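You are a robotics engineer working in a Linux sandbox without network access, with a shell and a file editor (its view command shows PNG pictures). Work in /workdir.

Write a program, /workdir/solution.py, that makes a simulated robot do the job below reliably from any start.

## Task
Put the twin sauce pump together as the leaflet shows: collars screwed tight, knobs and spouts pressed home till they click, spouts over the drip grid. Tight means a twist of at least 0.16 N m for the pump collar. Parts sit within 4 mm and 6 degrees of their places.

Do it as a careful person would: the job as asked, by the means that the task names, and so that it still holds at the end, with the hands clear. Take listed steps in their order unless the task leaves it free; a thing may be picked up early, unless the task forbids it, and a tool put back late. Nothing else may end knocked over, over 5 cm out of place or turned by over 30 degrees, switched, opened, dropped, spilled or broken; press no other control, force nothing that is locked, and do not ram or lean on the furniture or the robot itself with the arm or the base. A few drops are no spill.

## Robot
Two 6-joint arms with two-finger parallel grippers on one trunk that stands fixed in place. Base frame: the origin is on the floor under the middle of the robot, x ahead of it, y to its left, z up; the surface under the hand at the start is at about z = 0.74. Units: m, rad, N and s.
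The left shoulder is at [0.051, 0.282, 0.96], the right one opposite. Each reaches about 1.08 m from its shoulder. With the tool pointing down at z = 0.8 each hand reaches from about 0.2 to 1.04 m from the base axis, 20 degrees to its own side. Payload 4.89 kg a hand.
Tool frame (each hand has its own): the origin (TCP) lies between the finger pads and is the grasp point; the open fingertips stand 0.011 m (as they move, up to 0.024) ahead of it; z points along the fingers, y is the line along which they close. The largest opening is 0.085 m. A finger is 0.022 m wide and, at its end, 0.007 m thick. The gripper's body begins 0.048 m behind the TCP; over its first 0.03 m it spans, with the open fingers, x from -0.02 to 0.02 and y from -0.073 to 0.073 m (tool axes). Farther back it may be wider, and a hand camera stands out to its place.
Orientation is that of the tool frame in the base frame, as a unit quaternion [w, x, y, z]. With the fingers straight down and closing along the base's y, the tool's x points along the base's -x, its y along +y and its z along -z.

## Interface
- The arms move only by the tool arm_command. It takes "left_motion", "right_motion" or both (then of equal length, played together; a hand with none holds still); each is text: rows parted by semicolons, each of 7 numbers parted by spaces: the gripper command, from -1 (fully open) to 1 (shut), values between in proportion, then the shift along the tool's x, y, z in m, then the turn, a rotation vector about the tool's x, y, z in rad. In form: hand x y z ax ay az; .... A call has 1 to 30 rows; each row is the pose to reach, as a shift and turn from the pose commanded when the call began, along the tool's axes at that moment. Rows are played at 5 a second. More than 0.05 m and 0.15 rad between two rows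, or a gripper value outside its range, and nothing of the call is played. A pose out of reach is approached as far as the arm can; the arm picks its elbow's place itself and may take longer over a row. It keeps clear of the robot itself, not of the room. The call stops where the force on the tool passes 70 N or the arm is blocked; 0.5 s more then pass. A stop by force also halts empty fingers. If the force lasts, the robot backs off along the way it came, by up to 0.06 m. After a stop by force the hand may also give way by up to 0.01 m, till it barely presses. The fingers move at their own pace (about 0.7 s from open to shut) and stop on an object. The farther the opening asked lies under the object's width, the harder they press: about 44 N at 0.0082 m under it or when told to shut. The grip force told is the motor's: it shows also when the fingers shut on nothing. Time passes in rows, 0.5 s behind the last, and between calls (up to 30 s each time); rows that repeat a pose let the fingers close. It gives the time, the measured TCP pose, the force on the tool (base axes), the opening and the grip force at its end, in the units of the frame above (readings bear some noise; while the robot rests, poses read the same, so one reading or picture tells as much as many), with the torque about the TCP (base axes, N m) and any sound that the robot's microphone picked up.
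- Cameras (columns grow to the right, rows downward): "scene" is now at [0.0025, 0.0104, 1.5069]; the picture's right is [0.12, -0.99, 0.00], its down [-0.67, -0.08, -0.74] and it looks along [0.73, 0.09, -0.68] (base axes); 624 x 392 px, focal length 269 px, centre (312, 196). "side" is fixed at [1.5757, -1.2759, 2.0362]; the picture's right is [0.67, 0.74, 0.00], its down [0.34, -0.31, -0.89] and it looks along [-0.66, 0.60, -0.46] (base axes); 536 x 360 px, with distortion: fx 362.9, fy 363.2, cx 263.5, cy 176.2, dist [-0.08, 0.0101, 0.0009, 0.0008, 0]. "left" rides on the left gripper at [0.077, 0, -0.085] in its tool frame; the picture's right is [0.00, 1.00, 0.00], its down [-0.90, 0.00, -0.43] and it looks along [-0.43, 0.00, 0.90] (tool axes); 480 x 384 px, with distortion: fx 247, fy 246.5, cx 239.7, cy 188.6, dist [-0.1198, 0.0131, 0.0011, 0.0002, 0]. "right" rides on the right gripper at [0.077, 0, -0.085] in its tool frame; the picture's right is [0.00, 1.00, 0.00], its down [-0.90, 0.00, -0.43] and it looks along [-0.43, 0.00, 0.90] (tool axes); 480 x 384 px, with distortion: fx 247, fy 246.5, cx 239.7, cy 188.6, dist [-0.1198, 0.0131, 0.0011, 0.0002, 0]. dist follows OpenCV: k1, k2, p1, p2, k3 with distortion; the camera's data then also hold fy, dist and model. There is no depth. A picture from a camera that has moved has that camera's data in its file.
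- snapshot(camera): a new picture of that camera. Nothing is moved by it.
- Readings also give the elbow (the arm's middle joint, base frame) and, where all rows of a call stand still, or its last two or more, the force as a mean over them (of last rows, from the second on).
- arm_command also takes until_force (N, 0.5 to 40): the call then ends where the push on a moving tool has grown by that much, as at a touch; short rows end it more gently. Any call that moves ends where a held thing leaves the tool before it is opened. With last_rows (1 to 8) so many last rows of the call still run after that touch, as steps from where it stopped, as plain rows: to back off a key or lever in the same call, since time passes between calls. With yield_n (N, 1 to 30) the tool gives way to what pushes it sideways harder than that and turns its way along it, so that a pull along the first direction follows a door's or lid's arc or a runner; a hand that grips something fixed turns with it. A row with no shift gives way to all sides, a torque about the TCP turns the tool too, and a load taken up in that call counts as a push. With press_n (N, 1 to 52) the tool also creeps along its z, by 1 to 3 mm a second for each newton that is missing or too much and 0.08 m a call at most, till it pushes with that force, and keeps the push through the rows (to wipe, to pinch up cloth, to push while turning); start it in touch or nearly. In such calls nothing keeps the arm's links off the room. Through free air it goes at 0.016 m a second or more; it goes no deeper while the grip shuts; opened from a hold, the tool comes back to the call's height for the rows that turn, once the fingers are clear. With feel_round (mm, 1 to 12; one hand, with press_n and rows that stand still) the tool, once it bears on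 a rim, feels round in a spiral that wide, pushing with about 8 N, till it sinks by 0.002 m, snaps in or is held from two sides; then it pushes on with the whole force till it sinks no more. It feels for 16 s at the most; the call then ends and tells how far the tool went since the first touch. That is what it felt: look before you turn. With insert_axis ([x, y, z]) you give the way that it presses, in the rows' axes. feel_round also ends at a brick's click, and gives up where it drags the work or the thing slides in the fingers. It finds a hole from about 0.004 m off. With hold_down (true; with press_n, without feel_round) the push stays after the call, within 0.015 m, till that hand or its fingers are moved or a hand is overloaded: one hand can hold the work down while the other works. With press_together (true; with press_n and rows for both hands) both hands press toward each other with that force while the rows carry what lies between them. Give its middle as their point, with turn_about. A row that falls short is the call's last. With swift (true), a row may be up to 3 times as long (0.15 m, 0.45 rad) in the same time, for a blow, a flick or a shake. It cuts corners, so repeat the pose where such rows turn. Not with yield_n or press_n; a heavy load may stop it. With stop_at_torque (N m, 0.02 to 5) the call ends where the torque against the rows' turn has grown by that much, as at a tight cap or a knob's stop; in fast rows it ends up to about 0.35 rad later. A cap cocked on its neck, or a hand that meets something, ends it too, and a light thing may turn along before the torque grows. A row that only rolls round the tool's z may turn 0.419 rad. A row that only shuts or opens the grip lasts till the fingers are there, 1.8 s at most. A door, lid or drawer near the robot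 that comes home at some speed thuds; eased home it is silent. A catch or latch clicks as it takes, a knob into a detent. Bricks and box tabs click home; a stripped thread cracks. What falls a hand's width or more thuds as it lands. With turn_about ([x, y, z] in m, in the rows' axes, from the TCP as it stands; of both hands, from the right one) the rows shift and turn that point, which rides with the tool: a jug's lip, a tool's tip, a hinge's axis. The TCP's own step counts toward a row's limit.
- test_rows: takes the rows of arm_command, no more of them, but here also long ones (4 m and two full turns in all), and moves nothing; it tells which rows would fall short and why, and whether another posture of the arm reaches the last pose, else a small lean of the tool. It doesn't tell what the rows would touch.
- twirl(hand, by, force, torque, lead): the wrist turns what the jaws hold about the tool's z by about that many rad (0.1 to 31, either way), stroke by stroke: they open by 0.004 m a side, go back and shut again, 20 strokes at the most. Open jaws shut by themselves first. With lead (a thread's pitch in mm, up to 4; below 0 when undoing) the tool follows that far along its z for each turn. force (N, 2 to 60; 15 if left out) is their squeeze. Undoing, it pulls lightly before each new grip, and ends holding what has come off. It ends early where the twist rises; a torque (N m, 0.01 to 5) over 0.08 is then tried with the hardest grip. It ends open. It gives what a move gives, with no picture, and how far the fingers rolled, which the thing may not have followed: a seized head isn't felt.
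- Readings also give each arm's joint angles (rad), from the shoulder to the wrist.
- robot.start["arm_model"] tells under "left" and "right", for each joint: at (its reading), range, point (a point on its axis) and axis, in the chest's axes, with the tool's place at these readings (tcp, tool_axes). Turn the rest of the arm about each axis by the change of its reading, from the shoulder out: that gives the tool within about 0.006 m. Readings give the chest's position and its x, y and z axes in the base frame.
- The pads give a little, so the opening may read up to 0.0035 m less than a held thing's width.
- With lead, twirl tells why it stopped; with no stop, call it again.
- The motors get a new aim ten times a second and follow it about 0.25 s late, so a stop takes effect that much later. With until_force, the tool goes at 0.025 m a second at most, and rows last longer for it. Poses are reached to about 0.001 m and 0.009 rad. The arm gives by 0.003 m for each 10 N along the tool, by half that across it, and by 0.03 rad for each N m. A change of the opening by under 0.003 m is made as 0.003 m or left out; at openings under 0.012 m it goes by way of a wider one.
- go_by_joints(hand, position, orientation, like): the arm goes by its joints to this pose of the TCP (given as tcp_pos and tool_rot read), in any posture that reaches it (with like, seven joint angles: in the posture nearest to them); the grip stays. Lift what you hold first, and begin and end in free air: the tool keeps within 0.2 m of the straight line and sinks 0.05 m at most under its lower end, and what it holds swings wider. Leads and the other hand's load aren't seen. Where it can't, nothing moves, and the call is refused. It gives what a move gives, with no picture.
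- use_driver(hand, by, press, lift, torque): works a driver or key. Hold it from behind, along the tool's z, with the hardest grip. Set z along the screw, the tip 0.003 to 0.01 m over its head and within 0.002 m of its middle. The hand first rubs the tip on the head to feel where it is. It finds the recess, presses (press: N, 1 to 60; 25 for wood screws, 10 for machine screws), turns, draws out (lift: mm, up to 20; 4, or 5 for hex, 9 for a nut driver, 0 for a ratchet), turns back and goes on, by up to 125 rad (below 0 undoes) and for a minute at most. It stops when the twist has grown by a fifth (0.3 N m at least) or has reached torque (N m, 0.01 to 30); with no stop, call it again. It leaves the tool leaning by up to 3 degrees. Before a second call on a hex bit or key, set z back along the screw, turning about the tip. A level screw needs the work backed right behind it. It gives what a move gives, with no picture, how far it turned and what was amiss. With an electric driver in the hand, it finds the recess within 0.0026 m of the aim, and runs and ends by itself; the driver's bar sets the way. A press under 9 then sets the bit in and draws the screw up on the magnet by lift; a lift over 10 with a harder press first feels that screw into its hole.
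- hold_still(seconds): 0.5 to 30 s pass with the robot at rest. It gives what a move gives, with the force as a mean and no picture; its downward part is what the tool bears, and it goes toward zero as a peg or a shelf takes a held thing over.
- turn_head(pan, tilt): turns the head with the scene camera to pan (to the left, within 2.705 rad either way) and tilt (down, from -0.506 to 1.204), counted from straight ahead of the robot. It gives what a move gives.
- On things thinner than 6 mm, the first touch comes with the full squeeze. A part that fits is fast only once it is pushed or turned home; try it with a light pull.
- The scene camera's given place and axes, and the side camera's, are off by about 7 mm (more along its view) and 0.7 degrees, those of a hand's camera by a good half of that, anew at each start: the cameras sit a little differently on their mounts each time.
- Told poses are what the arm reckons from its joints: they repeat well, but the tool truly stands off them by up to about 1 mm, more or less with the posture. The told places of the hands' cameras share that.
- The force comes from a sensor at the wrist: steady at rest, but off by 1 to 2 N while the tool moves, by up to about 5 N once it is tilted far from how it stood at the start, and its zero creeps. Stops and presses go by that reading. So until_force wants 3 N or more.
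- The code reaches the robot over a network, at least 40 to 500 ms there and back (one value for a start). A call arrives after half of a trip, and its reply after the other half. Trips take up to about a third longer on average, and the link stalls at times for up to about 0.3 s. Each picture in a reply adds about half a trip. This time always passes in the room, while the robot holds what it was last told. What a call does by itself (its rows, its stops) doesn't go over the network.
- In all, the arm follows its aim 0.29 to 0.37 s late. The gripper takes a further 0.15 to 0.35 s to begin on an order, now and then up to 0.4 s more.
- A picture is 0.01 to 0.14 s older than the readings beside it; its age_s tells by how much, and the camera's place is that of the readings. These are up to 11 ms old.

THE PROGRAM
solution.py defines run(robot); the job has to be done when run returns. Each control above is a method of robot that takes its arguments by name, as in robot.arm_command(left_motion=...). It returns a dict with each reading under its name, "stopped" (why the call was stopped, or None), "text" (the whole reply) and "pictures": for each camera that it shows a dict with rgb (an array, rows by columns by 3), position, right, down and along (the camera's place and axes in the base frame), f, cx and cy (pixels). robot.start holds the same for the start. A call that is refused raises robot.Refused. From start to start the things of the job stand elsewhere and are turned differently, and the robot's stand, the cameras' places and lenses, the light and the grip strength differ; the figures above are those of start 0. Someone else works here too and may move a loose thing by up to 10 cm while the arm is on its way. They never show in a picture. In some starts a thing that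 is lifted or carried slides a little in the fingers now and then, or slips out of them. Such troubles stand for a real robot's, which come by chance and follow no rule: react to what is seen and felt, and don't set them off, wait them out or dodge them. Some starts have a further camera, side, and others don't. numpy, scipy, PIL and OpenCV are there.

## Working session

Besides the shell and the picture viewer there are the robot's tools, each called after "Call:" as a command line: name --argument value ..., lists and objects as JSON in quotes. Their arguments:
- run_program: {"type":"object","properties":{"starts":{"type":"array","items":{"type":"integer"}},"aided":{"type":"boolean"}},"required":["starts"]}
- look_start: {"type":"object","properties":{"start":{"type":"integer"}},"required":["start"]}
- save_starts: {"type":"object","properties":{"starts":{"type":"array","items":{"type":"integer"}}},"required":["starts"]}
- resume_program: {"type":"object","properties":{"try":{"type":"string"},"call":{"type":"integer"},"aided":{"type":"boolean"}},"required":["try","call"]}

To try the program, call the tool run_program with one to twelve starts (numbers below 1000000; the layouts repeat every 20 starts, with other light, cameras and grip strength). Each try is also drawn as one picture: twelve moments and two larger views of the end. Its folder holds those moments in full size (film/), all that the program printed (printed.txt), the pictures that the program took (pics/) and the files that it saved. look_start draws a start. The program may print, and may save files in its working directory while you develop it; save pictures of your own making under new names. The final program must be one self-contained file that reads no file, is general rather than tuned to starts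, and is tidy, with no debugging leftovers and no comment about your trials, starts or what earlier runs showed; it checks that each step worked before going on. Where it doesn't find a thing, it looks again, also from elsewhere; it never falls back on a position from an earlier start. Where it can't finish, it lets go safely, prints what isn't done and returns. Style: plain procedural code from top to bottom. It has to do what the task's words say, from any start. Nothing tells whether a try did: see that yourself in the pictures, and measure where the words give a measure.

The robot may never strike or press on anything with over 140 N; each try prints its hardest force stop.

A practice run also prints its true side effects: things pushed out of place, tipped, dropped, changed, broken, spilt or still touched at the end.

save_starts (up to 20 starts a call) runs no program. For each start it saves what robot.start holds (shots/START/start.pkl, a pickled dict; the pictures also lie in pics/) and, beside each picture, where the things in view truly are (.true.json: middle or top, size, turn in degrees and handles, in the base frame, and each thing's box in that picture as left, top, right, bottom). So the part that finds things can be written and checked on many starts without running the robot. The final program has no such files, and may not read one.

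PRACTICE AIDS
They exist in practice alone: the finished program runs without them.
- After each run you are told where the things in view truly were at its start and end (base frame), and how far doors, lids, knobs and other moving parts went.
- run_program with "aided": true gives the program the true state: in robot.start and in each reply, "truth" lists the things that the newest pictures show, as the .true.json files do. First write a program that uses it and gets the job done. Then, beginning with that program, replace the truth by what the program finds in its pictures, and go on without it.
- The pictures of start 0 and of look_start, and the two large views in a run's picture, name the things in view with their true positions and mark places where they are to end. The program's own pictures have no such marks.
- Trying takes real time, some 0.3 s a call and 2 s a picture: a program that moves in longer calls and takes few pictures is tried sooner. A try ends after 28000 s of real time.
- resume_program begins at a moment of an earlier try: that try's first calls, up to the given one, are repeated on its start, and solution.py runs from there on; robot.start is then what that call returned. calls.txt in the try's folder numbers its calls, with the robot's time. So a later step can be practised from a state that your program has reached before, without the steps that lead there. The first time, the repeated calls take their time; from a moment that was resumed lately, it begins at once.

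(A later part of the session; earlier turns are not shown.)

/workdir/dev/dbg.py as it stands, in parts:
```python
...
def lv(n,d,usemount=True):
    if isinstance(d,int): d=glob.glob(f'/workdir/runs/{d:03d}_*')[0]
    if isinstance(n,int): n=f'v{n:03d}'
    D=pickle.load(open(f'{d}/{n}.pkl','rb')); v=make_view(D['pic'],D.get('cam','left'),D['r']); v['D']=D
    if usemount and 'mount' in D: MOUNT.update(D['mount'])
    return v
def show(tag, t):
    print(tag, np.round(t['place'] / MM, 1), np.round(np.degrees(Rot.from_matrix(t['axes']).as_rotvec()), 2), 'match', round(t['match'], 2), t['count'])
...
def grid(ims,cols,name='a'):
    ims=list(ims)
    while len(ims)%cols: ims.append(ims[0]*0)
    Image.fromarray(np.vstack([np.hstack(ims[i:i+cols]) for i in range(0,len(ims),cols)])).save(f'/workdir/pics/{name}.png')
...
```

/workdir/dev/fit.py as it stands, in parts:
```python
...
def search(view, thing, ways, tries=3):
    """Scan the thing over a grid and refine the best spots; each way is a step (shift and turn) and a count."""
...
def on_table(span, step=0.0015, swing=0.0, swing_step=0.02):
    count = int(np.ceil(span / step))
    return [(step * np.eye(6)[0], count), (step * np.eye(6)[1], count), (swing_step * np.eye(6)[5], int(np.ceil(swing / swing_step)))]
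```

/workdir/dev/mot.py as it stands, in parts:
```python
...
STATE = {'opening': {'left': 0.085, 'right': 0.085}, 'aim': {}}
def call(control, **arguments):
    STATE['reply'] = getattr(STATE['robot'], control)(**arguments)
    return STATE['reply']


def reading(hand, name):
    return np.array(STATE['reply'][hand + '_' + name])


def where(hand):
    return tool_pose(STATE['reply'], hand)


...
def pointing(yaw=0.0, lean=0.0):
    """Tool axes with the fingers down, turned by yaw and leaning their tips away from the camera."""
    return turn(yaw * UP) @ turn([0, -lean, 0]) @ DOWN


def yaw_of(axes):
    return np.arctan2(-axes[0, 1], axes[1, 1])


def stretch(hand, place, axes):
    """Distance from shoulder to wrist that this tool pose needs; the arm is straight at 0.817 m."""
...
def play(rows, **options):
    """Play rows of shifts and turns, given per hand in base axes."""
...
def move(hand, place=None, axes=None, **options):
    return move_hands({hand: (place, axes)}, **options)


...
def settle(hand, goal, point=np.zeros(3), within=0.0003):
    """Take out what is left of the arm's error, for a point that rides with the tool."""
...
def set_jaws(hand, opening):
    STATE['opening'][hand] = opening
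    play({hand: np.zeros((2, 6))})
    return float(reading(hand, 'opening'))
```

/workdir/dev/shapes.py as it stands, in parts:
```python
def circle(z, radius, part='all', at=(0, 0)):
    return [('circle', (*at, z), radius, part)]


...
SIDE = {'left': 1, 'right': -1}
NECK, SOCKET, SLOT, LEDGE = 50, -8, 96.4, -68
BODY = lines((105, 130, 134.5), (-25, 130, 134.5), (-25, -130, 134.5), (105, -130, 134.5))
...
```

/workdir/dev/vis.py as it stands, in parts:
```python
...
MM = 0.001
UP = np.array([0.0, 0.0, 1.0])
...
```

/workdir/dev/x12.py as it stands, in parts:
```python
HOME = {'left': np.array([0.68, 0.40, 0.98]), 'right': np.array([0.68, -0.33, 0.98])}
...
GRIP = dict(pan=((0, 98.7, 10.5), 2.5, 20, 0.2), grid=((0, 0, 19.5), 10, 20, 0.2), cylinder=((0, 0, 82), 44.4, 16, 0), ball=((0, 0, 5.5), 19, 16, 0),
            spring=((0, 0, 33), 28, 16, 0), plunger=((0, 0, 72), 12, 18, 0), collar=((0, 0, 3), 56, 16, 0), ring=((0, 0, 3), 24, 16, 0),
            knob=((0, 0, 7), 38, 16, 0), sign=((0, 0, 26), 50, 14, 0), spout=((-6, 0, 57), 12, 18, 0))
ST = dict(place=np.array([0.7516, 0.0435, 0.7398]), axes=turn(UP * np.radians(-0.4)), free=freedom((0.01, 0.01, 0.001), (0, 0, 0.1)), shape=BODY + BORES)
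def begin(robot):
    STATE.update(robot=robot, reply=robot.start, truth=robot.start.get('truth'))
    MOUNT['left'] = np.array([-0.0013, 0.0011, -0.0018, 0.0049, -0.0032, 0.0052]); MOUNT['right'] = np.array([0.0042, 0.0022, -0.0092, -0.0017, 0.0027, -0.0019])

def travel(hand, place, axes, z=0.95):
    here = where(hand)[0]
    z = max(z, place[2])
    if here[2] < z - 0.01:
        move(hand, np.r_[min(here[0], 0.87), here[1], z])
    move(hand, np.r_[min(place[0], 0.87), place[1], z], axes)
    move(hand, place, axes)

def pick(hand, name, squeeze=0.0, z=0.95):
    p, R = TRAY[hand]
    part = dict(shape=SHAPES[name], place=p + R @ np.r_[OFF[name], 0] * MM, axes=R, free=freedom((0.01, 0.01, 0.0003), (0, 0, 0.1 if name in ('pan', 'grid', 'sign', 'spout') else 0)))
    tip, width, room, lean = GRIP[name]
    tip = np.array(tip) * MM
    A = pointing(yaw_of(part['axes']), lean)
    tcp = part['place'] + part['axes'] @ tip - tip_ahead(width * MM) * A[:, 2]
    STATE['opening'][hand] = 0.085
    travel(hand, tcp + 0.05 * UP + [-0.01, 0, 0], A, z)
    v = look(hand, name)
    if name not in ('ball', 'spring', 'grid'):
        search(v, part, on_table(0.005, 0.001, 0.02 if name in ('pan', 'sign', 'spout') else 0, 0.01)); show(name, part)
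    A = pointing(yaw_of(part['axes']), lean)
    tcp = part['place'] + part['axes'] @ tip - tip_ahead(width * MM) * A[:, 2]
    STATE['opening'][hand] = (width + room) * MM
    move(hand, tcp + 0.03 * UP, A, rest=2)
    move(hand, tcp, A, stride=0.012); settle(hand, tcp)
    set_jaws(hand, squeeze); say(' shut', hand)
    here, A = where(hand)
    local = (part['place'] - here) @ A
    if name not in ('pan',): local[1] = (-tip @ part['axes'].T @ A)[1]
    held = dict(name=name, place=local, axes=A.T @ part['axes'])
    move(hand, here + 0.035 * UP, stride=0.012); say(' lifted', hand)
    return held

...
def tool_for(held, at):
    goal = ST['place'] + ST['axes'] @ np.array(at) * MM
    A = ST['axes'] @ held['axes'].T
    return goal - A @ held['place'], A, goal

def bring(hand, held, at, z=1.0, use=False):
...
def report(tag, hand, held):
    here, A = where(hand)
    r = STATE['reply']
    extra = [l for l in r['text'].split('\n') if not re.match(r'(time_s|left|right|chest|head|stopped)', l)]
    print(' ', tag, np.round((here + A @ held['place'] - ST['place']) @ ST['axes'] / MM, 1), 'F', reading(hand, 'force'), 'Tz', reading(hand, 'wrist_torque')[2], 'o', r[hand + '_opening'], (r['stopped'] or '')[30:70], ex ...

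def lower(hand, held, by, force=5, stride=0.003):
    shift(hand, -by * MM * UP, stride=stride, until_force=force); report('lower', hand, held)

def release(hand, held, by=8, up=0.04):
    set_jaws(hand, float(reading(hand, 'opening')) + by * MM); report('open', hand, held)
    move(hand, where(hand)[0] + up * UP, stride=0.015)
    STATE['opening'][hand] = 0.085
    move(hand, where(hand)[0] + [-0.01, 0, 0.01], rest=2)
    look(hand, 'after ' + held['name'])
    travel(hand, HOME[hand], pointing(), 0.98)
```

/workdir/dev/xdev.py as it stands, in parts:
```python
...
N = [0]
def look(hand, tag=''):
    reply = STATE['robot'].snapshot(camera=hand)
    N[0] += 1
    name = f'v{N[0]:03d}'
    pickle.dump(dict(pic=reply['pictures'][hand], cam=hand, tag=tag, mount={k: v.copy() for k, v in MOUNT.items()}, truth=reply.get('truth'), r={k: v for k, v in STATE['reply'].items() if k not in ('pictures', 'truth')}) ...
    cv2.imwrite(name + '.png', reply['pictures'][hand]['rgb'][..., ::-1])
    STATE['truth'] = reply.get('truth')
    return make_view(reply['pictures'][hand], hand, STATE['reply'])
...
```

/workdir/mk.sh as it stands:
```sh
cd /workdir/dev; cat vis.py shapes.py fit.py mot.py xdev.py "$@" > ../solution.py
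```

View /workdir/pics/a.png

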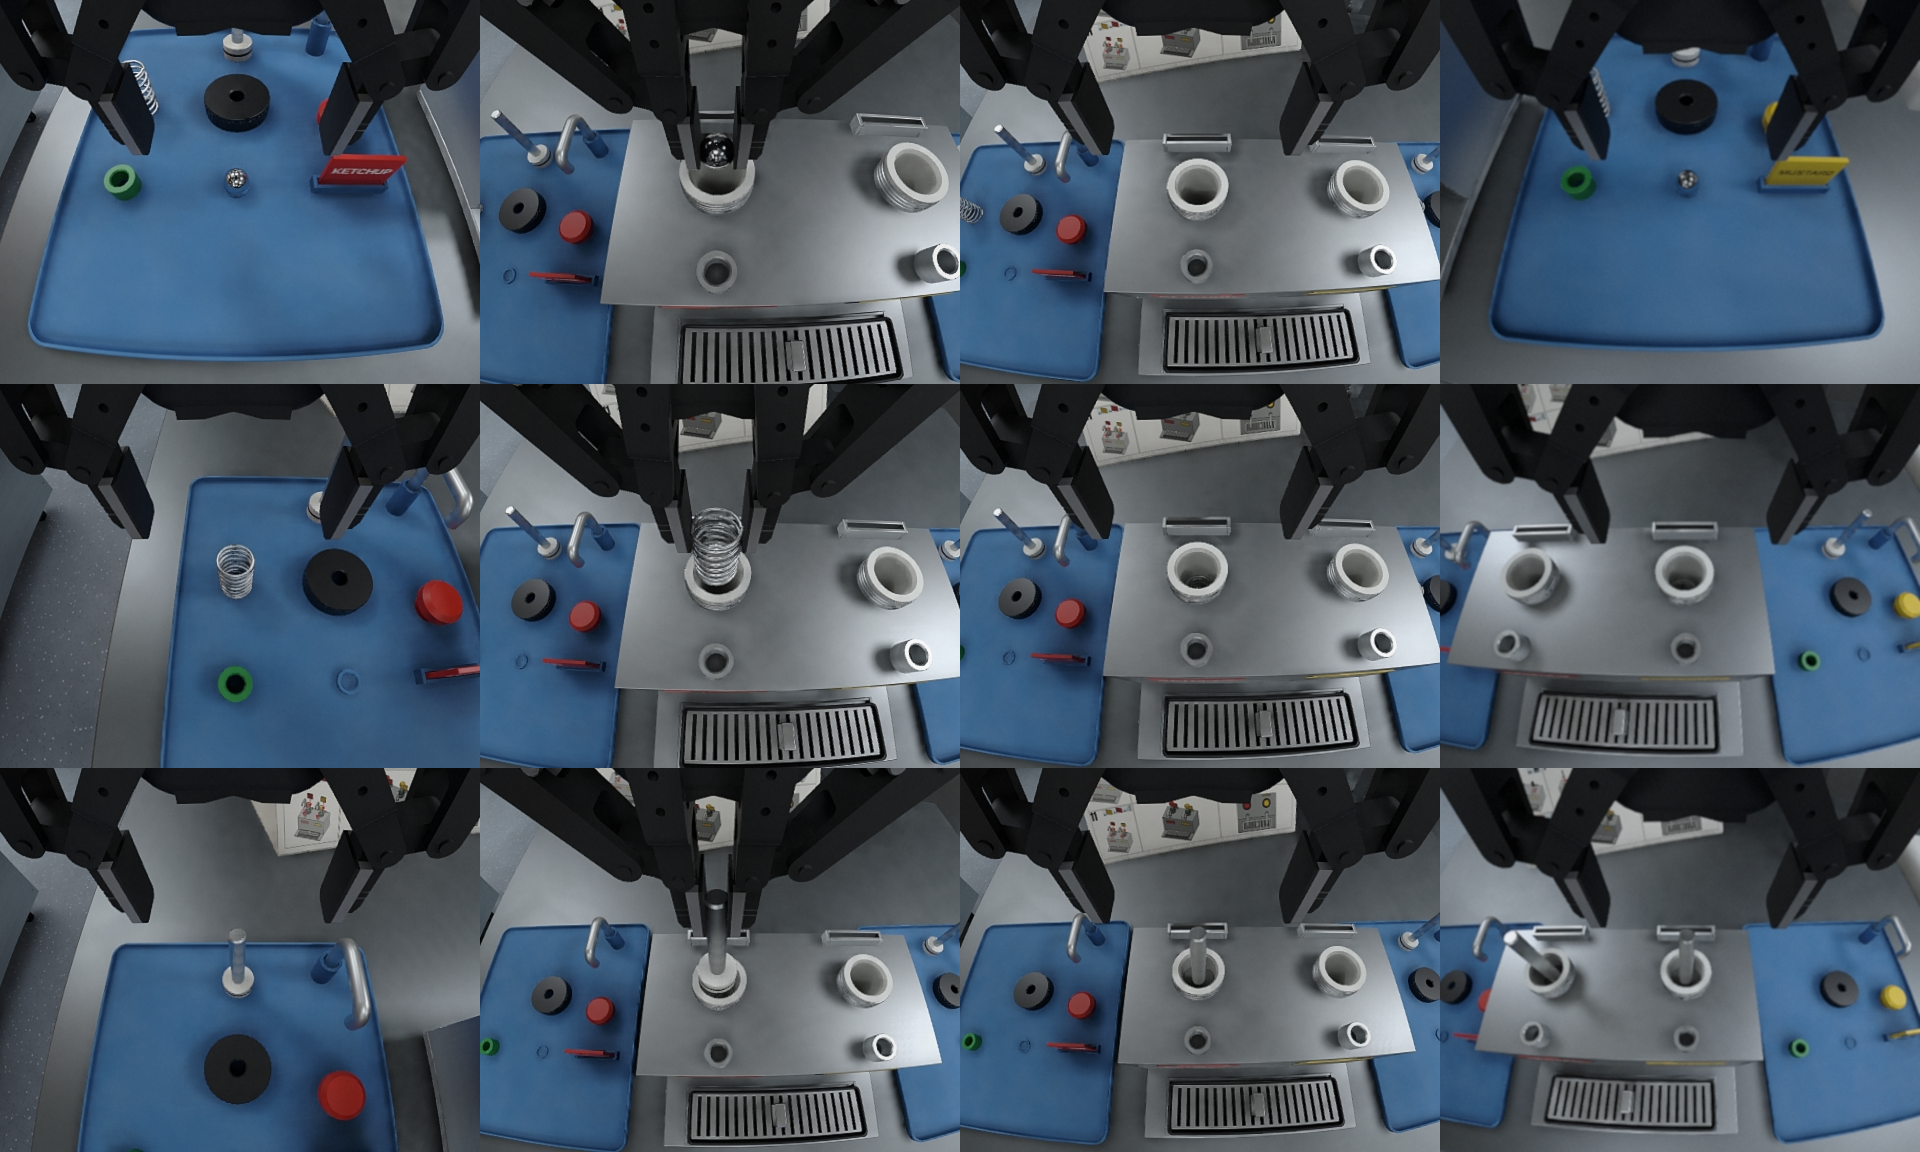

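```bash
cd /workdir/dev
cat > e9.py <<'E'

def push(hand, held, n=5, **kw):
    play({hand: np.zeros((kw.pop('rows', 6), 6))}, press_n=n, **kw); report('press %g' % n, hand, held)

def run(robot):
    begin(robot)
    ST['shape'] = BODY + circle(152, 22.2, 'all', (NECK, 65)) + circle(152, 22.2, 'all', (NECK, -65))
    GRIP['collar'] = ((0, 0, 6), 56, 16, 0)
    for hand, lead in (('left', 2), ('right', 3)):
        held = pick(hand, 'collar')
        bring(hand, held, (NECK, 65 * SIDE[hand], 212), 1.0); lower(hand, held, 25); lower(hand, held, 50, 4, 0.005); push(hand, held, 4)
        look(hand, 'collar on')
        for k in range(8):
            r = call('twirl', hand=hand, by=3.1, force=20, torque=0.25, lead=lead); report('twirl', hand, held)
            print(round(np.degrees(yaw_of(where(hand)[1]))), reading(hand, 'joint angles'), r['time_s'], r['stopped'])
            look(hand, 'twirled')
            print([ (t['centre'], t['yaw'], t['tilt'], t['foot_top_z']) for t in STATE['truth'] if 'collar' in t['name'] and abs(t['centre'][1] - where(hand)[0][1]) < 0.02])
            if r['stopped'] or 'twist' in r['text']: break
        print(r['text'])
        STATE['opening'][hand] = 0.075
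        move(hand, where(hand)[0] + 0.07 * UP, stride=0.015)
        STATE['opening'][hand] = 0.085
        travel(hand, HOME[hand], pointing(), 0.99)
E
cd ..; sh mk.sh x12.py e9.py
```

```text
(no output)
```

Call:
resume_program --try "011_start12" --call 317 --aided true

```text
start 12: the program ran to its end; ended at 627 s after 67 calls; force stops 1, the hardest at 188 N; side effects: none; picture: runs/012_start12/film.png
truly, at the start (base frame, m): sauce pump station middle [0.877, 0.049, 0.815], turned -93.0 degrees; pump cylinder middle [0.91, 0.44, 0.788], turned -90.0 degrees; valve ball middle [0.75, 0.355, 0.753], turned -90.0 degrees; pump spring middle [0.83, 0.44, 0.766], turned -90.0 degrees; pump plunger middle [0.91, 0.355, 0.791], turned -90.0 degrees; portion ring middle [0.75, 0.44, 0.751], turned -90.0 degrees; ketchup sign middle [0.75, 0.27, 0.765], turned -90.0 degrees; pump cylinder middle [0.906, -0.167, 0.788], turned -87.0 degrees; valve ball middle [0.751, -0.261, 0.753], turned -87.0 degrees; pump spring middle [0.826, -0.172, 0.766], turned -87.0 degrees; pump plunger middle [0.911, -0.252, 0.791], turned -87.0 degrees; portion ring middle [0.746, -0.176, 0.751], turned -87.0 degrees; mustard sign middle [0.755, -0.346, 0.765], turned -87.0 degrees; drip pan middle [0.685, 0.355, 0.754], turned -90.0 degrees; drip grid middle [0.686, -0.264, 0.76], turned -87.0 degrees; pump collar middle [0.83, 0.355, 0.752], turned -90.0 degrees
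truly, at the end (base frame, m): sauce pump station middle [0.751, 0.044, 0.815], turned -90.0 degrees; pump cylinder middle [0.802, 0.108, 0.848], turned -89.0 degrees; pump plunger middle [0.802, 0.108, 0.9], turned -91.0 degrees; portion ring middle [0.75, 0.44, 0.751], turned -90.0 degrees; ketchup sign middle [0.75, 0.27, 0.765], turned -90.0 degrees; pump cylinder middle [0.801, -0.02, 0.848], turned -90.0 degrees; pump spring middle [0.8, -0.02, 0.83], turned -90.0 degrees; pump plunger middle [0.802, -0.021, 0.9], turned -90.0 degrees; portion ring middle [0.746, -0.176, 0.751], turned -87.0 degrees; mustard sign middle [0.755, -0.346, 0.765], turned -87.0 degrees; drip pan middle [0.682, 0.044, 0.767], turned -90.0 degrees; drip grid middle [0.685, 0.045, 0.777], turned -90.0 degrees; pump collar middle [0.802, 0.109, 0.888], turned -85.0 degrees; red pump knob middle [0.807, 0.27, 0.756], turned -90.0 degrees; pump spout middle [0.889, 0.27, 0.785], turned -90.0 degrees; pump collar middle [0.817, -0.205, 0.752], turned -94.0 degrees
xes: [[1.0, 0.0, 0.0], [0.0, 1.0, 0.0], [0.0, 0.0, 1.0]]
head pan, tilt: [0.031, 0.724]
fingers rolled: 2.967
strokes: 4
stopped: the twist at the wrist rose to the torque asked for
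collar [ 832.9 -258.8  744. ] [0. 0. 3.] match 0.06 89
 shut [ 831.9 -262.4  768.2] F [-1.4 -3.9  3.6] T [ 0.03  0.05 -0.02] o 0.0 g 27.9 stopped in row 1 (right hand): the force on the tool passed its limit at 188 N (the readings are from after the stop); the commanded pose is now the measured one ['stops so far: 1, the hardest at 188 N', 'stopped in row 1 (right hand): the force on the tool passed its limit at 188 N (the readings are from after the stop); the commanded pose is now the measured one']
 lifted [ 832.6 -261.1  802.1] F [ 0.5 -0.9 -0.6] T [0.1  0.08 0.01] o 0.0 g 28.0  ['stops so far: 1, the hardest at 188 N']
 station [752.4  44.5 739.4] [ 0.    0.   -0.33] match 0.4 579
 in hand [ 0.1 -0.   0. ] [0.  0.2 0. ] 0.05 56
  lower [ 49.7 -65.1 208.4] F [-0.1 -0.2  1.2] Tz 0.03 o 0.0  the force on the tool changed by as muc ['stops so far: 1, the hardest at 188 N']
  lower [ 49.7 -64.9 208.4] F [ 0.1 -0.9  1. ] Tz 0.03 o 0.0  the force on the tool changed by as muc ['stops so far: 1, the hardest at 188 N']
  press 4 [ 49.9 -64.8 208.3] F [ 0.  -0.8  3.9] Tz 0.03 o 0.0  ['stops so far: 1, the hardest at 188 N']
  twirl [ 49.7 -64.7 208.4] F [ 0.2 -0.8  0.3] Tz 0.03 o 0.0 thing ['stops so far: 1, the hardest at 188 N', 'fingers rolled: 0.0', 'strokes: 0']
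-1 [0.326 0.929 0.    0.642 1.56  1.546 0.342] 621.1 the jaws are shut, and hold nothing
[]
time_s: 621.1
left_tcp_pos: [0.6801, 0.4002, 0.9804]
left_tool_rot: [0.002, -0.003, 1.0, -0.001]
left_force: [-0.5, -0.3, 0.5]
left_mean force: [-0.72, -0.13, 0.26]
left_wrist_torque: [0.03, -0.06, 0.01]
left_opening: 0.0847
left_finger_force: 0.0
left_joint angles: [-0.187, 0.333, 0.0, 1.602, 1.937, 1.569, -0.182]
left_elbow: [0.1982, 0.4391, 1.3619]
right_tcp_pos: [0.8008, -0.0208, 0.9721]
right_tool_rot: [-0.009, 0.007, 1.0, 0.011]
right_force: [0.2, -0.8, 0.3]
right_mean force: [0.15, -0.84, 1.47]
right_wrist_torque: [0.08, 0.03, 0.03]
right_opening: 0.0
right_finger_force: 27.6
right_joint angles: [0.326, 0.929, 0.0, 0.642, 1.56, 1.546, 0.342]
right_elbow: [0.38, -0.3041, 1.2148]
chest position: [0.0001, -0.0001, 0.96]
chest axes: [[1.0, 0.0, 0.0], [0.0, 1.0, 0.0], [0.0, 0.0, 1.0]]
head pan, tilt: [0.031, 0.724]
stops so far: 1, the hardest at 188 N
fingers rolled: 0.0
strokes: 0
stopped: the jaws are shut, and hold nothing
```

```bash
cd /workdir; cat runs/012_start12/printed.txt | cut -c1-420 | head -60
```

```text
collar [831.2 353.6 743.9] [0. 0. 0.] match 0.54 89
 shut [832.1 353.4 769.9] F [-0.4  0.4  0.5] T [-0.03 -0.04  0.03] o 0.0559 g 39.0  
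 lifted [831.4 353.5 804.6] F [-0.1 -0.5 -0.4] T [0.07 0.   0.01] o 0.0559 g 39.2  
 station [751.8  43.2 739.5] [ 0.    0.   -0.69] match 0.47 454
 in hand [ 0.4 -0.7 -0.6] [0.  1.2 0. ] 0.55 85
  lower [ 50.3  64.5 186.8] F [-0.4  0.1  0.4] Tz 0.04 o 0.0559  
  lower [ 50.7  65.4 147.1] F [-0.1  0.8  0.7] Tz 0.03 o 0.0559  the force on the tool changed by as muc 
  press 4 [ 50.7  65.4 147.1] F [-1.2  5.   4.5] Tz 0.03 o 0.0559  
  twirl [ 48.7  66.6 146.2] F [ 0.2  0.2 -0.4] Tz 0.01 o 0.0692  ['fingers rolled: 3.107', 'strokes: 3']
-59 [ 0.23   0.829  0.     0.981  1.806  1.573 -0.796] 501.0 None
[([0.802, 0.109, 0.893], 89.0, 0, [0.885, 0.901])]
  twirl [ 49.6  66.6 145.2] F [ 0.2  0.  -0.4] Tz 0.03 o 0.0688  ['fingers rolled: 3.107', 'strokes: 3']
-117 [ 0.234  0.829  0.     0.986  1.815  1.581 -1.805] 519.6 None
[([0.802, 0.109, 0.891], -89.0, 0, [0.883, 0.899])]
  twirl [ 49.9  66.5 144.3] F [ 0.1 -0.6 -0.7] Tz 0.03 o 0.0699  ['fingers rolled: 3.107', 'strokes: 3']
-114 [ 0.232  0.82   0.     1.009  1.845  1.58  -1.751] 545.4 None
[([0.802, 0.109, 0.89], 93.0, 0, [0.882, 0.898])]
  twirl [ 49.9  66.4 143.5] F [-0.2  0.3 -0.2] Tz 0.02 o 0.0699  the torque asked for ['fingers rolled: 2.967', 'strokes: 4']
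-109 [ 0.234  0.819  0.     1.012  1.848  1.58  -1.674] 580.1 the twist at the wrist rose to the torque asked for
[([0.802, 0.109, 0.888], -85.0, 0, [0.88, 0.896])]
time_s: 580.1
left_tcp_pos: [0.8018, 0.1081, 0.909]
left_tool_rot: [0.004, 0.815, 0.579, 0.009]
left_force: [-0.2, 0.3, -0.2]
left_mean force: [-0.02, 0.36, 0.01]
left_wrist_torque: [-0.05, -0.01, 0.02]
left_opening: 0.0699
left_finger_force: 0.0
left_joint angles: [0.234, 0.819, 0.0, 1.012, 1.848, 1.58, -1.674]
left_elbow: [0.361, 0.341, 1.2501]
right_tcp_pos: [0.6801, -0.3296, 0.9798]
right_tool_rot: [-0.001, 0.0, 1.0, 0.002]
right_force: [-0.2, -0.8, 0.2]
right_mean force: [-0.15, -0.85, 0.28]
right_wrist_torque: [0.09, -0.04, 0.03]
right_opening: 0.0847
right_finger_force: 0.0
right_joint angles: [-0.072, 0.349, 0.0, 1.58, 1.925, 1.567, -0.072]
right_elbow: [0.2062, -0.4231, 1.359]
chest position: [0.0001, 0.0001, 0.96]
chest axes: [[1.0, 0.0, 0.0], [0.0, 1.0, 0.0], [0.0, 0.0, 1.0]]
head pan, tilt: [0.031, 0.724]
fingers rolled: 2.967
strokes: 4
stopped: the twist at the wrist rose to the torque asked for
collar [ 832.9 -258.8  744. ] [0. 0. 3.] match 0.06 89
 shut [ 831.9 -262.4  768.2] F [-1.4 -3.9  3.6] T [ 0.03  0.05 -0.02] o 0.0 g 27.9 stopped in row 1 (right hand): the force on the tool passed its limit at 188 N (the readings are from after the stop); the commanded pose is now the measured one ['stops so far: 1, the hardest at 188 N', 'stopped in row 1 (right hand): the force on the tool passed its limit at 188 N (the readings are from after the stop); the commanded
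 lifted [ 832.6 -261.1  802.1] F [ 0.5 -0.9 -0.6] T [0.1  0.08 0.01] o 0.0 g 28.0  ['stops so far: 1, the hardest at 188 N']
 station [752.4  44.5 739.4] [ 0.    0.   -0.33] match 0.4 579
 in hand [ 0.1 -0.   0. ] [0.  0.2 0. ] 0.05 56
  lower [ 49.7 -65.1 208.4] F [-0.1 -0.2  1.2] Tz 0.03 o 0.0  the force on the tool changed by as muc ['stops so far: 1, the hardest at 188 N']
  lower [ 49.7 -64.9 208.4] F [ 0.1 -0.9  1. ] Tz 0.03 o 0.0  the force on the tool changed by as muc ['stops so far: 1, the hardest at 188 N']
  press 4 [ 49.9 -64.8 208.3] F [ 0.  -0.8  3.9] Tz 0.03 o 0.0  ['stops so far: 1, the hardest at 188 N']
  twirl [ 49.7 -64.7 208.4] F [ 0.2 -0.8  0.3] Tz 0.03 o 0.0 thing ['stops so far: 1, the hardest at 188 N', 'fingers rolled: 0.0', 'strokes: 0']
-1 [0.326 0.929 0.    0.642 1.56  1.546 0.342] 621.1 the jaws are shut, and hold nothing
[]
time_s: 621.1
left_tcp_pos: [0.6801, 0.4002, 0.9804]
left_tool_rot: [0.002, -0.003, 1.0, -0.001]
left_force: [-0.5, -0.3, 0.5]
```

```bash
cd /workdir/dev; tail -40 ../runs/012_start12/calls.txt | tr '\n' ';'; python3 -c "
exec(open('dbg.py').read())
ims=[np.ascontiguousarray(lv(n,12)['rgb'][::-1,::-1]) for n in (1,2,3,4,7,8)]
for n in (7,8,9):
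    print(n,[(t['centre'],t['yaw'],t['tilt']) for t in lv(n,12)['D']['truth'] if 'collar' in t['name']])
grid(ims,3)
"
```

```text
345 501.1 s snapshot;346 519.6 s twirl;347 519.7 s snapshot;348 545.4 s twirl;349 545.5 s snapshot;350 580.1 s twirl;351 580.2 s snapshot;352 582.3 s arm_command;353 583.9 s arm_command;354 588.0 s arm_command;355 589.0 s arm_command;356 591.1 s arm_command;357 593.0 s arm_command;358 593.0 s snapshot;359 594.4 s arm_command;360 596.2 s arm_command;361 597.1 s arm_command;362 598.0 s arm_command;363 599.6 s arm_command;364 600.5 s arm_command;365 601.5 s arm_command;366 603.1 s arm_command;367 604.8 s arm_command;368 607.1 s arm_command;369 609.6 s arm_command;370 610.6 s arm_command;371 610.6 s snapshot;372 611.6 s arm_command;373 612.5 s arm_command;374 613.5 s arm_command;375 614.4 s arm_command;376 615.8 s arm_command;377 616.8 s arm_command;378 618.8 s arm_command;379 618.8 s snapshot;380 621.1 s twirl;381 621.1 s snapshot;382 623.3 s arm_command;383 626.4 s arm_command;384 627.3 s arm_command;7 [([0.802, 0.109, 0.888], -85.0, 0)]
8 [([0.802, 0.109, 0.888], -85.0, 0)]
9 [([0.802, 0.109, 0.888], -85.0, 0)]
```

View /workdir/pics/a.png

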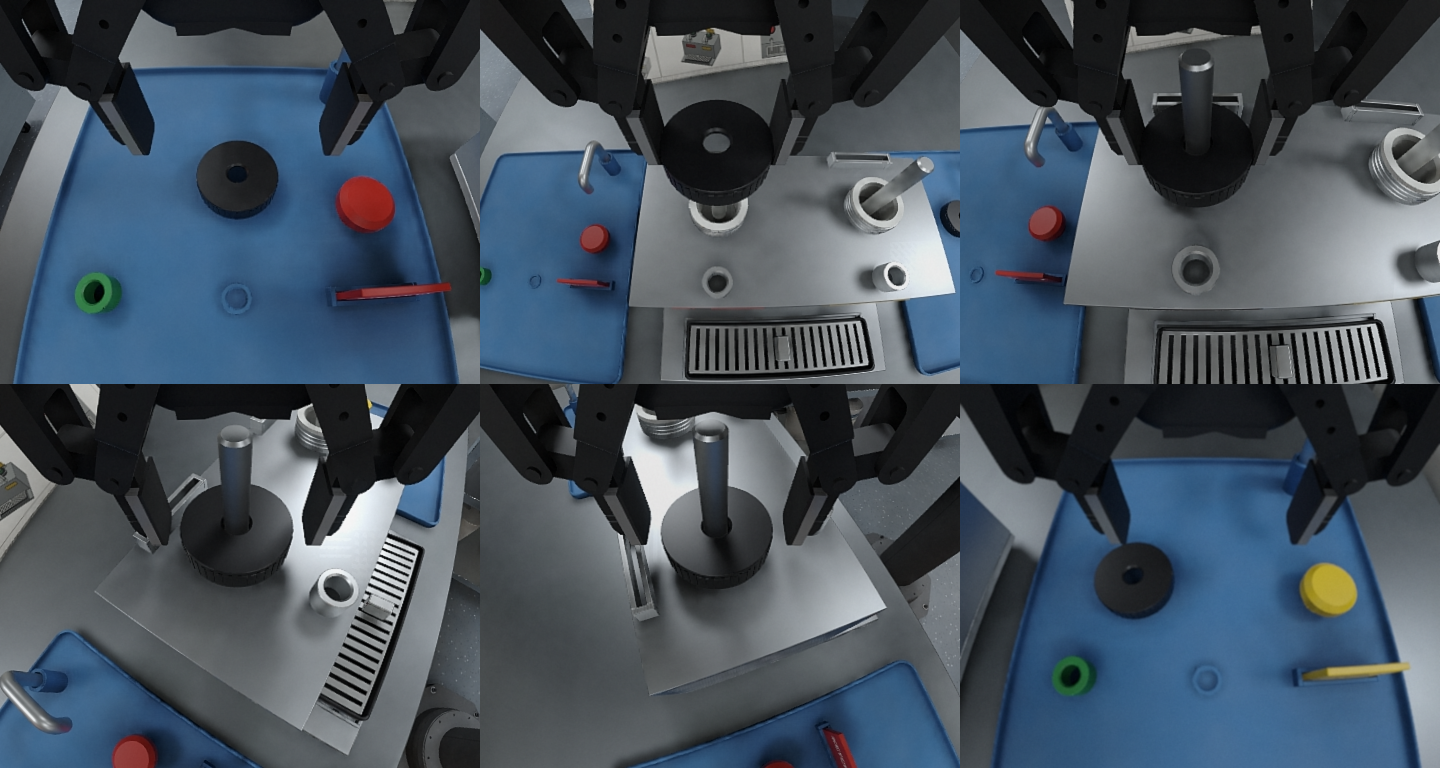

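```bash
cd /workdir/dev
python3 - <<'E'
s=open('x12.py').read()
s=s.replace("""0.01)); show(name, part)
""","""0.01)); show(name, part)
        if part['match'] < 0.25:
            search(v, part, on_table(0.1, 0.003), 6); show(name + ' wide', part)
            assert part['match'] > 0.25
""")
s=s.replace("move(hand, tcp, A, stride=0.012); settle(hand, tcp)\n    set_jaws(hand, squeeze)","move(hand, tcp + 0.002 * UP, A, stride=0.005, until_force=6); assert not STATE['reply']['stopped']; settle(hand, tcp)\n    set_jaws(hand, max(width - 10, 0) * MM)")
s+='''
def push(hand, held, n=5, **kw):
    play({hand: np.zeros((kw.pop('rows', 6), 6))}, press_n=n, **kw); report('press %g' % n, hand, held)
def truths(word):
    print([(t['name'], t['centre'], t['yaw'], t['tilt'], t['foot_top_z']) for t in STATE['truth'] if word in t['name']])
'''
open('x12.py','w').write(s)
E
cat > e9.py <<'E'

def run(robot):
    begin(robot)
    ST['shape'] = BODY + circle(152, 22.2, 'all', (NECK, -65))
    GRIP['collar'] = ((0, 0, 6), 56, 16, 0)
    for hand, lead in (('right', 3),):
        held = pick(hand, 'collar')
        bring(hand, held, (NECK, 65 * SIDE[hand], 212), 1.0); lower(hand, held, 25); lower(hand, held, 50, 4, 0.005); push(hand, held, 4)
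        for k in range(3):
            r = call('twirl', hand=hand, by=20, force=20, torque=0.25, lead=lead); report('twirl', hand, held)
            print(round(np.degrees(yaw_of(where(hand)[1]))), reading(hand, 'joint angles'), r['time_s'], r['stopped'])
            look(hand, 'twirled'); truths('collar')
            if r['stopped']: break
        STATE['opening'][hand] = 0.07
        move(hand, where(hand)[0] + 0.07 * UP, stride=0.015)
        STATE['opening'][hand] = 0.085
        travel(hand, HOME[hand], pointing(), 0.99)
    ST['shape'] = BODY
    for hand in SIDE:
        held = pick(hand, 'ring')
        bring(hand, held, (NECK, 65 * SIDE[hand], 212), 1.0); lower(hand, held, 15); lower(hand, held, 45, 4, 0.005); push(hand, held, 4); release(hand, held, up=0.06)
        truths('ring')
    for hand in SIDE:
        held = pick(hand, 'knob')
        bring(hand, held, (NECK, 65 * SIDE[hand], 212), 1.0); lower(hand, held, 25, 4)
        for n in (4, 8, 12, 16, 20, 25, 30, 35, 40, 45, 50):
            push(hand, held, n)
            if 'click' in STATE['reply']['text']: break
        push(hand, held, 2)
        release(hand, held, up=0.03)
        truths('knob')
E
cd ..; sh mk.sh x12.py e9.py
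```

```text
(no output)
```

Call:
resume_program --try "012_start12" --call 355 --aided true

```text
start 12: the program ran to its end; ended at 896 s after 167 calls; force stops 0; side effects: none; picture: runs/013_start12/film.png
truly, at the start (base frame, m): sauce pump station middle [0.877, 0.049, 0.815], turned -93.0 degrees; pump cylinder middle [0.91, 0.44, 0.788], turned -90.0 degrees; valve ball middle [0.75, 0.355, 0.753], turned -90.0 degrees; pump spring middle [0.83, 0.44, 0.766], turned -90.0 degrees; pump plunger middle [0.91, 0.355, 0.791], turned -90.0 degrees; portion ring middle [0.75, 0.44, 0.751], turned -90.0 degrees; ketchup sign middle [0.75, 0.27, 0.765], turned -90.0 degrees; pump cylinder middle [0.906, -0.167, 0.788], turned -87.0 degrees; valve ball middle [0.751, -0.261, 0.753], turned -87.0 degrees; pump spring middle [0.826, -0.172, 0.766], turned -87.0 degrees; pump plunger middle [0.911, -0.252, 0.791], turned -87.0 degrees; portion ring middle [0.746, -0.176, 0.751], turned -87.0 degrees; mustard sign middle [0.755, -0.346, 0.765], turned -87.0 degrees; drip pan middle [0.685, 0.355, 0.754], turned -90.0 degrees; drip grid middle [0.686, -0.264, 0.76], turned -87.0 degrees; pump collar middle [0.83, 0.355, 0.752], turned -90.0 degrees
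truly, at the end (base frame, m): sauce pump station middle [0.751, 0.044, 0.815], turned -90.0 degrees; pump plunger middle [0.801, 0.108, 0.9], turned -91.0 degrees; portion ring middle [0.802, 0.108, 0.903], turned -91.0 degrees; ketchup sign middle [0.75, 0.27, 0.765], turned -90.0 degrees; pump cylinder middle [0.801, -0.021, 0.848], turned -90.0 degrees; pump plunger middle [0.8, -0.022, 0.9], turned -90.0 degrees; portion ring middle [0.801, -0.021, 0.903], turned -90.0 degrees; mustard sign middle [0.755, -0.346, 0.765], turned -87.0 degrees; drip pan middle [0.683, 0.044, 0.767], turned -90.0 degrees; drip grid middle [0.686, 0.044, 0.777], turned -90.0 degrees; pump collar middle [0.802, 0.109, 0.888], turned -85.0 degrees; red pump knob middle [0.801, 0.108, 0.95], turned -91.0 degrees; pump spout middle [0.889, 0.27, 0.785], turned -90.0 degrees; pump collar middle [0.801, -0.021, 0.888], turned -91.0 degrees; yellow pump knob middle [0.8, -0.022, 0.95], turned -90.0 degrees; pump spout middle [0.895, -0.338, 0.785], turned -87.0 degrees
-0.3 -0.1  1.2] Tz 0.02 o 0.0381  
  press 8 [ 49.7  64.9 199.8] F [-0.6  0.2  7.5] Tz 0.03 o 0.0381  
  press 12 [ 49.9  64.9 199.7] F [-0.7  0.1 11.2] Tz 0.03 o 0.0381  
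  press 16 [ 50.   65.  199.7] F [-1.1  0.4 15.2] Tz 0.03 o 0.0381  
  press 20 [ 50.   65.  199.6] F [-1.9  0.8 20.2] Tz 0.03 o 0.0381  
  press 25 [ 50.1  65.  199.5] F [-2.3  1.4 23.4] Tz 0.03 o 0.0381  
  press 30 [ 50.3  64.9 199.4] F [-3.1  2.1 30.5] Tz 0.04 o 0.0381  
  press 35 [ 50.2  65.2 198.5] F [-4.8  4.2 34.6] Tz 0.02 o 0.0381  ['heard: snap']
  press 40 [ 50.4  65.1 198.4] F [-5.1  4.4 39.4] Tz 0.02 o 0.0381  
  press 45 [ 51.   65.  196.4] F [-5.4  4.6 43.2] Tz 0.02 o 0.0377  
  press 50 [ 51.5  64.9 188.2] F [-2.8  2.3 42.2] Tz 0.0 o 0.0377  
  press 2 [ 50.4  65.  188.3] F [ 1.2 -0.7  2.5] Tz 0.01 o 0.0377  
  open [ 50.3  64.9 186.8] F [ 0.  -0.3  0.2] Tz 0.02 o 0.0459  
[('red pump knob', [0.801, 0.108, 0.95], -91.0, 0, [0.938, 0.962]), ('yellow pump knob', [0.812, -0.343, 0.756], -87.0, 0, [0.744, 0.768])]
knob [ 812.6 -342.7  744. ] [0. 0. 3.] match 0.45 131
 shut [ 812.6 -342.9  774. ] F [-0.6 -1.6  0.4] T [ 0.22 -0.09  0.05] o 0.0381 g 31.0  
 lifted [ 813.  -342.6  809. ] F [ 0.  -1.2 -0.6] T [0.16 0.   0.  ] o 0.0381 g 31.0  
 station [752.2  44.2 739.6] [ 0.    0.   -0.34] match 0.43 518
 in hand [-0.4  0.  -0.4] [0.  0.6 0. ] 0.47 80
  lower [ 50.4 -65.5 199.9] F [-0.4 -1.4  0.3] Tz 0.04 o 0.0381  the force on the tool changed by as muc 
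  press 4 [ 50.5 -65.5 199.9] F [-0.3 -1.6  3.1] Tz 0.04 o 0.0381  
  press 8 [ 50.7 -65.2 199.8] F [-0.8 -1.8  8.2] Tz 0.04 o 0.0381  
  press 12 [ 50.9 -65.1 199.8] F [-1.2 -2.  11.5] Tz 0.04 o 0.0381  
  press 16 [ 50.9 -65.1 199.7] F [-1.8 -2.1 15.4] Tz 0.04 o 0.0381  
  press 20 [ 50.9 -65.  199.6] F [-1.4 -2.1 20.4] Tz 0.04 o 0.0381  
  press 25 [ 50.6 -65.  199.6] F [-0.3 -2.  24.3] Tz 0.04 o 0.0381  
  press 30 [ 50.6 -64.7 198.5] F [-2.7 -2.3 28. ] Tz 0.04 o 0.0381  ['heard: snap']
  press 35 [ 50.8 -64.6 198.1] F [-3.7 -2.7 34.7] Tz 0.04 o 0.0381  
  press 40 [ 51.  -64.6 192.7] F [-1.8 -2.4 34.8] Tz 0.02 o 0.0377  
  press 45 [ 51.5 -64.7 189.1] F [-1.7 -2.6 42.5] Tz 0.04 o 0.0377  
  press 50 [ 51.9 -64.5 179.3] F [-2.5 -3.1 41.7] Tz 0.04 o 0.0377  
  press 2 [ 50.9 -64.7 179.5] F [ 1.2 -0.4  3. ] Tz 0.01 o 0.0374  
  open [ 49.6 -64.9 178.4] F [-0.7 -1.  -0.1] Tz 0.01 o 0.0455  
[('red pump knob', [0.801, 0.108, 0.95], -91.0, 0, [0.938, 0.962]), ('yellow pump knob', [0.8, -0.022, 0.95], -90.0, 0, [0.938, 0.962])]
```

```bash
cd /workdir; cat runs/013_start12/printed.txt | cut -c1-320 | head -90; tail -1 runs/013_start12/calls.txt
```

```text
collar [ 835.1 -257.8  744. ] [0. 0. 3.] match 0.05 90
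collar wide [ 816.4 -205.2  743.9] [0. 0. 3.] match 0.39 85
 shut [ 816.3 -205.2  769.9] F [ 0.  -1.2  0.7] T [0.09 0.02 0.03] o 0.0555 g 34.1  
 lifted [ 816.3 -205.3  804.8] F [ 0.  -1.  -0.7] T [0.09 0.   0.  ] o 0.0555 g 33.9  
 station [752.1  44.1 739.5] [ 0.    0.   -0.36] match 0.39 576
 in hand [ 1.1 -0.1 -1.4] [ 0.   1.5 -0. ] 0.42 77
  lower [ 50.2 -65.5 186.9] F [ 0.4 -0.7  0.2] Tz 0.03 o 0.0555  
  lower [ 49.7 -65.3 146.9] F [-0.5 -1.3  2. ] Tz 0.01 o 0.0551 : the force on the tool changed by as mu 
  press 4 [ 49.7 -65.2 146.9] F [ 0.1 -1.5  3.4] Tz 0.03 o 0.0551  
  twirl [ 49.3 -65.5 141.9] F [-0.1 -1.5 -0.6] Tz 0.03 o 0.0688  the torque asked for ['fingers rolled: 12.497', 'strokes: 7']
49 [ 0.339  0.958  0.     0.749  1.688  1.587 -0.51 ] 681.7 the twist at the wrist rose to the torque asked for
[('pump collar', [0.802, 0.109, 0.888], -85.0, 0, [0.88, 0.896]), ('pump collar', [0.801, -0.021, 0.888], -91.0, 0, [0.88, 0.896])]
ring [751.1 438.4 744. ] [0. 0. 0.] match 0.56 61
 shut [750.7 438.8 771.7] F [-0.1  0.2 -0.4] T [-0.02 -0.02  0.01] o 0.0241 g 35.9  
 lifted [751.2 438.6 806.2] F [-0.5 -0.5 -0.8] T [ 0.09 -0.06  0.  ] o 0.0241 g 35.5  
 station [752.6  43.3 739.5] [ 0.  0. -1.] match 0.56 505
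 in hand [ 0.3 -0.5  0.1] [ 0.1  1.2 -0. ] 0.48 29
  lower [ 50.1  65.4 196.8] F [ 0.4  0.2 -0.1] Tz 0.03 o 0.0241  
  lower [ 50.1  65.3 156.4] F [ 0.2 -0.8  0.6] Tz 0.03 o 0.0241 the force on the tool changed by as much 
  press 4 [ 50.   65.3 156.4] F [-0.3 -0.5  4. ] Tz 0.03 o 0.0241  
  open [ 50.   65.3 156.4] F [ 0.4 -0.8  0.4] Tz 0.03 o 0.0329  
[('portion ring', [0.803, 0.108, 0.903], -91.0, 0, [0.896, 0.91]), ('portion ring', [0.746, -0.176, 0.751], -87.0, 0, [0.744, 0.758])]
ring [ 746.1 -175.9  744. ] [0. 0. 3.] match 0.44 60
 shut [ 745.8 -175.8  771.5] F [-0.3 -1.4 -0.4] T [ 0.18 -0.04  0.03] o 0.0241 g 34.0  
 lifted [ 745.8 -175.6  805.8] F [ 0.1 -0.9 -0.5] T [0.08 0.   0.  ] o 0.0241 g 33.9  
 station [751.8  44.4 739.4] [ 0.    0.   -0.45] match 0.42 506
 in hand [0.4 0.1 0.1] [-0.   0.2 -0. ] 0.31 26
  lower [ 49.8 -65.  197.3] F [-0.1 -0.7  0. ] Tz 0.02 o 0.0241  
  lower [ 49.8 -65.  157.1] F [ 0.5 -1.2  0.5] Tz 0.02 o 0.0241  the force on the tool changed by as muc 
  press 4 [ 49.7 -64.9 157.1] F [ 0.  -1.   3.8] Tz 0.02 o 0.0241  
  open [ 49.8 -65.1 155. ] F [-0.1 -1.   0.3] Tz 0.03 o 0.0329  
[('portion ring', [0.803, 0.108, 0.903], -91.0, 0, [0.896, 0.91]), ('portion ring', [0.801, -0.021, 0.903], -90.0, 0, [0.896, 0.91])]
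knob [808.4 268.6 744. ] [0. 0. 0.] match 0.49 130
 shut [809.  269.4 773.5] F [ 0.  -0.6  0.9] T [0.1  0.03 0.01] o 0.0381 g 38.4  
 lifted [808.5 269.1 808.3] F [ 0.5  0.7 -0.5] T [-0.09  0.09  0.  ] o 0.0381 g 38.5  
 station [752.6  42.9 739.5] [ 0.    0.   -0.87] match 0.55 505
 in hand [ 0.5 -0.6 -1. ] [ 0.1  0.3 -0. ] 0.5 90
  lower [ 49.9  65.  206.2] F [-0.3  0.   0.8] Tz 0.02 o 0.0381 the force on the tool changed by as much 
  press 4 [ 49.8  64.9 199.9] F [-0.3 -0.1  1.2] Tz 0.02 o 0.0381  
  press 8 [ 49.7  64.9 199.8] F [-0.6  0.2  7.5] Tz 0.03 o 0.0381  
  press 12 [ 49.9  64.9 199.7] F [-0.7  0.1 11.2] Tz 0.03 o 0.0381  
  press 16 [ 50.   65.  199.7] F [-1.1  0.4 15.2] Tz 0.03 o 0.0381  
  press 20 [ 50.   65.  199.6] F [-1.9  0.8 20.2] Tz 0.03 o 0.0381  
  press 25 [ 50.1  65.  199.5] F [-2.3  1.4 23.4] Tz 0.03 o 0.0381  
  press 30 [ 50.3  64.9 199.4] F [-3.1  2.1 30.5] Tz 0.04 o 0.0381  
  press 35 [ 50.2  65.2 198.5] F [-4.8  4.2 34.6] Tz 0.02 o 0.0381  ['heard: snap']
  press 40 [ 50.4  65.1 198.4] F [-5.1  4.4 39.4] Tz 0.02 o 0.0381  
  press 45 [ 51.   65.  196.4] F [-5.4  4.6 43.2] Tz 0.02 o 0.0377  
  press 50 [ 51.5  64.9 188.2] F [-2.8  2.3 42.2] Tz 0.0 o 0.0377  
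  press 2 [ 50.4  65.  188.3] F [ 1.2 -0.7  2.5] Tz 0.01 o 0.0377  
  open [ 50.3  64.9 186.8] F [ 0.  -0.3  0.2] Tz 0.02 o 0.0459  
[('red pump knob', [0.801, 0.108, 0.95], -91.0, 0, [0.938, 0.962]), ('yellow pump knob', [0.812, -0.343, 0.756], -87.0, 0, [0.744, 0.768])]
knob [ 812.6 -342.7  744. ] [0. 0. 3.] match 0.45 131
 shut [ 812.6 -342.9  774. ] F [-0.6 -1.6  0.4] T [ 0.22 -0.09  0.05] o 0.0381 g 31.0  
 lifted [ 813.  -342.6  809. ] F [ 0.  -1.2 -0.6] T [0.16 0.   0.  ] o 0.0381 g 31.0  
 station [752.2  44.2 739.6] [ 0.    0.   -0.34] match 0.43 518
 in hand [-0.4  0.  -0.4] [0.  0.6 0. ] 0.47 80
  lower [ 50.4 -65.5 199.9] F [-0.4 -1.4  0.3] Tz 0.04 o 0.0381  the force on the tool changed by as muc 
  press 4 [ 50.5 -65.5 199.9] F [-0.3 -1.6  3.1] Tz 0.04 o 0.0381  
  press 8 [ 50.7 -65.2 199.8] F [-0.8 -1.8  8.2] Tz 0.04 o 0.0381  
  press 12 [ 50.9 -65.1 199.8] F [-1.2 -2.  11.5] Tz 0.04 o 0.0381  
  press 16 [ 50.9 -65.1 199.7] F [-1.8 -2.1 15.4] Tz 0.04 o 0.0381  
  press 20 [ 50.9 -65.  199.6] F [-1.4 -2.1 20.4] Tz 0.04 o 0.0381  
  press 25 [ 50.6 -65.  199.6] F [-0.3 -2.  24.3] Tz 0.04 o 0.0381  
  press 30 [ 50.6 -64.7 198.5] F [-2.7 -2.3 28. ] Tz 0.04 o 0.0381  ['heard: snap']
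  press 35 [ 50.8 -64.6 198.1] F [-3.7 -2.7 34.7] Tz 0.04 o 0.0381  
  press 40 [ 51.  -64.6 192.7] F [-1.8 -2.4 34.8] Tz 0.02 o 0.0377  
  press 45 [ 51.5 -64.7 189.1] F [-1.7 -2.6 42.5] Tz 0.04 o 0.0377  
  press 50 [ 51.9 -64.5 179.3] F [-2.5 -3.1 41.7] Tz 0.04 o 0.0377  
  press 2 [ 50.9 -64.7 179.5] F [ 1.2 -0.4  3. ] Tz 0.01 o 0.0374  
  open [ 49.6 -64.9 178.4] F [-0.7 -1.  -0.1] Tz 0.01 o 0.0455  
[('red pump knob', [0.801, 0.108, 0.95], -91.0, 0, [0.938, 0.962]), ('yellow pump knob', [0.8, -0.022, 0.95], -90.0, 0, [0.938, 0.962])]
522 895.8 s arm_command
```

```bash
cd /workdir/dev
sed -i 's/max(width - 10, 0)/max(width - 14, 0)/' x12.py
cat > e10.py <<'E'

def run(robot):
    begin(robot)
    ST['shape'] = BODY
    for hand in SIDE:
        held = pick(hand, 'sign')
        tcp, A, goal = tool_for(held, (SLOT, 65 * SIDE[hand], 200)); print('stretch', stretch(hand, tcp, A), stretch(hand, np.r_[tcp[:2], 1.02], A))
        bring(hand, held, (SLOT, 65 * SIDE[hand], 152), 1.02); lower(hand, held, 20, 4); push(hand, held, 4)
        push(hand, held, 8, feel_round=3)
        release(hand, held, up=0.08)
        truths('sign')
    for hand in SIDE:
        held = pick(hand, 'spout')
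        move(hand, where(hand)[0] + 0.01 * UP)
        bring(hand, held, (SOCKET, 65 * SIDE[hand], 156), 1.0); lower(hand, held, 30, 4)
        for n in (4, 8, 12, 16, 20, 25, 30, 35, 40):
            push(hand, held, n)
            if 'heard' in STATE['reply']['text']: break
        push(hand, held, 2)
        release(hand, held, up=0.04)
        truths('spout')
E
cd ..; sh mk.sh x12.py e10.py
```

```text
(no output)
```

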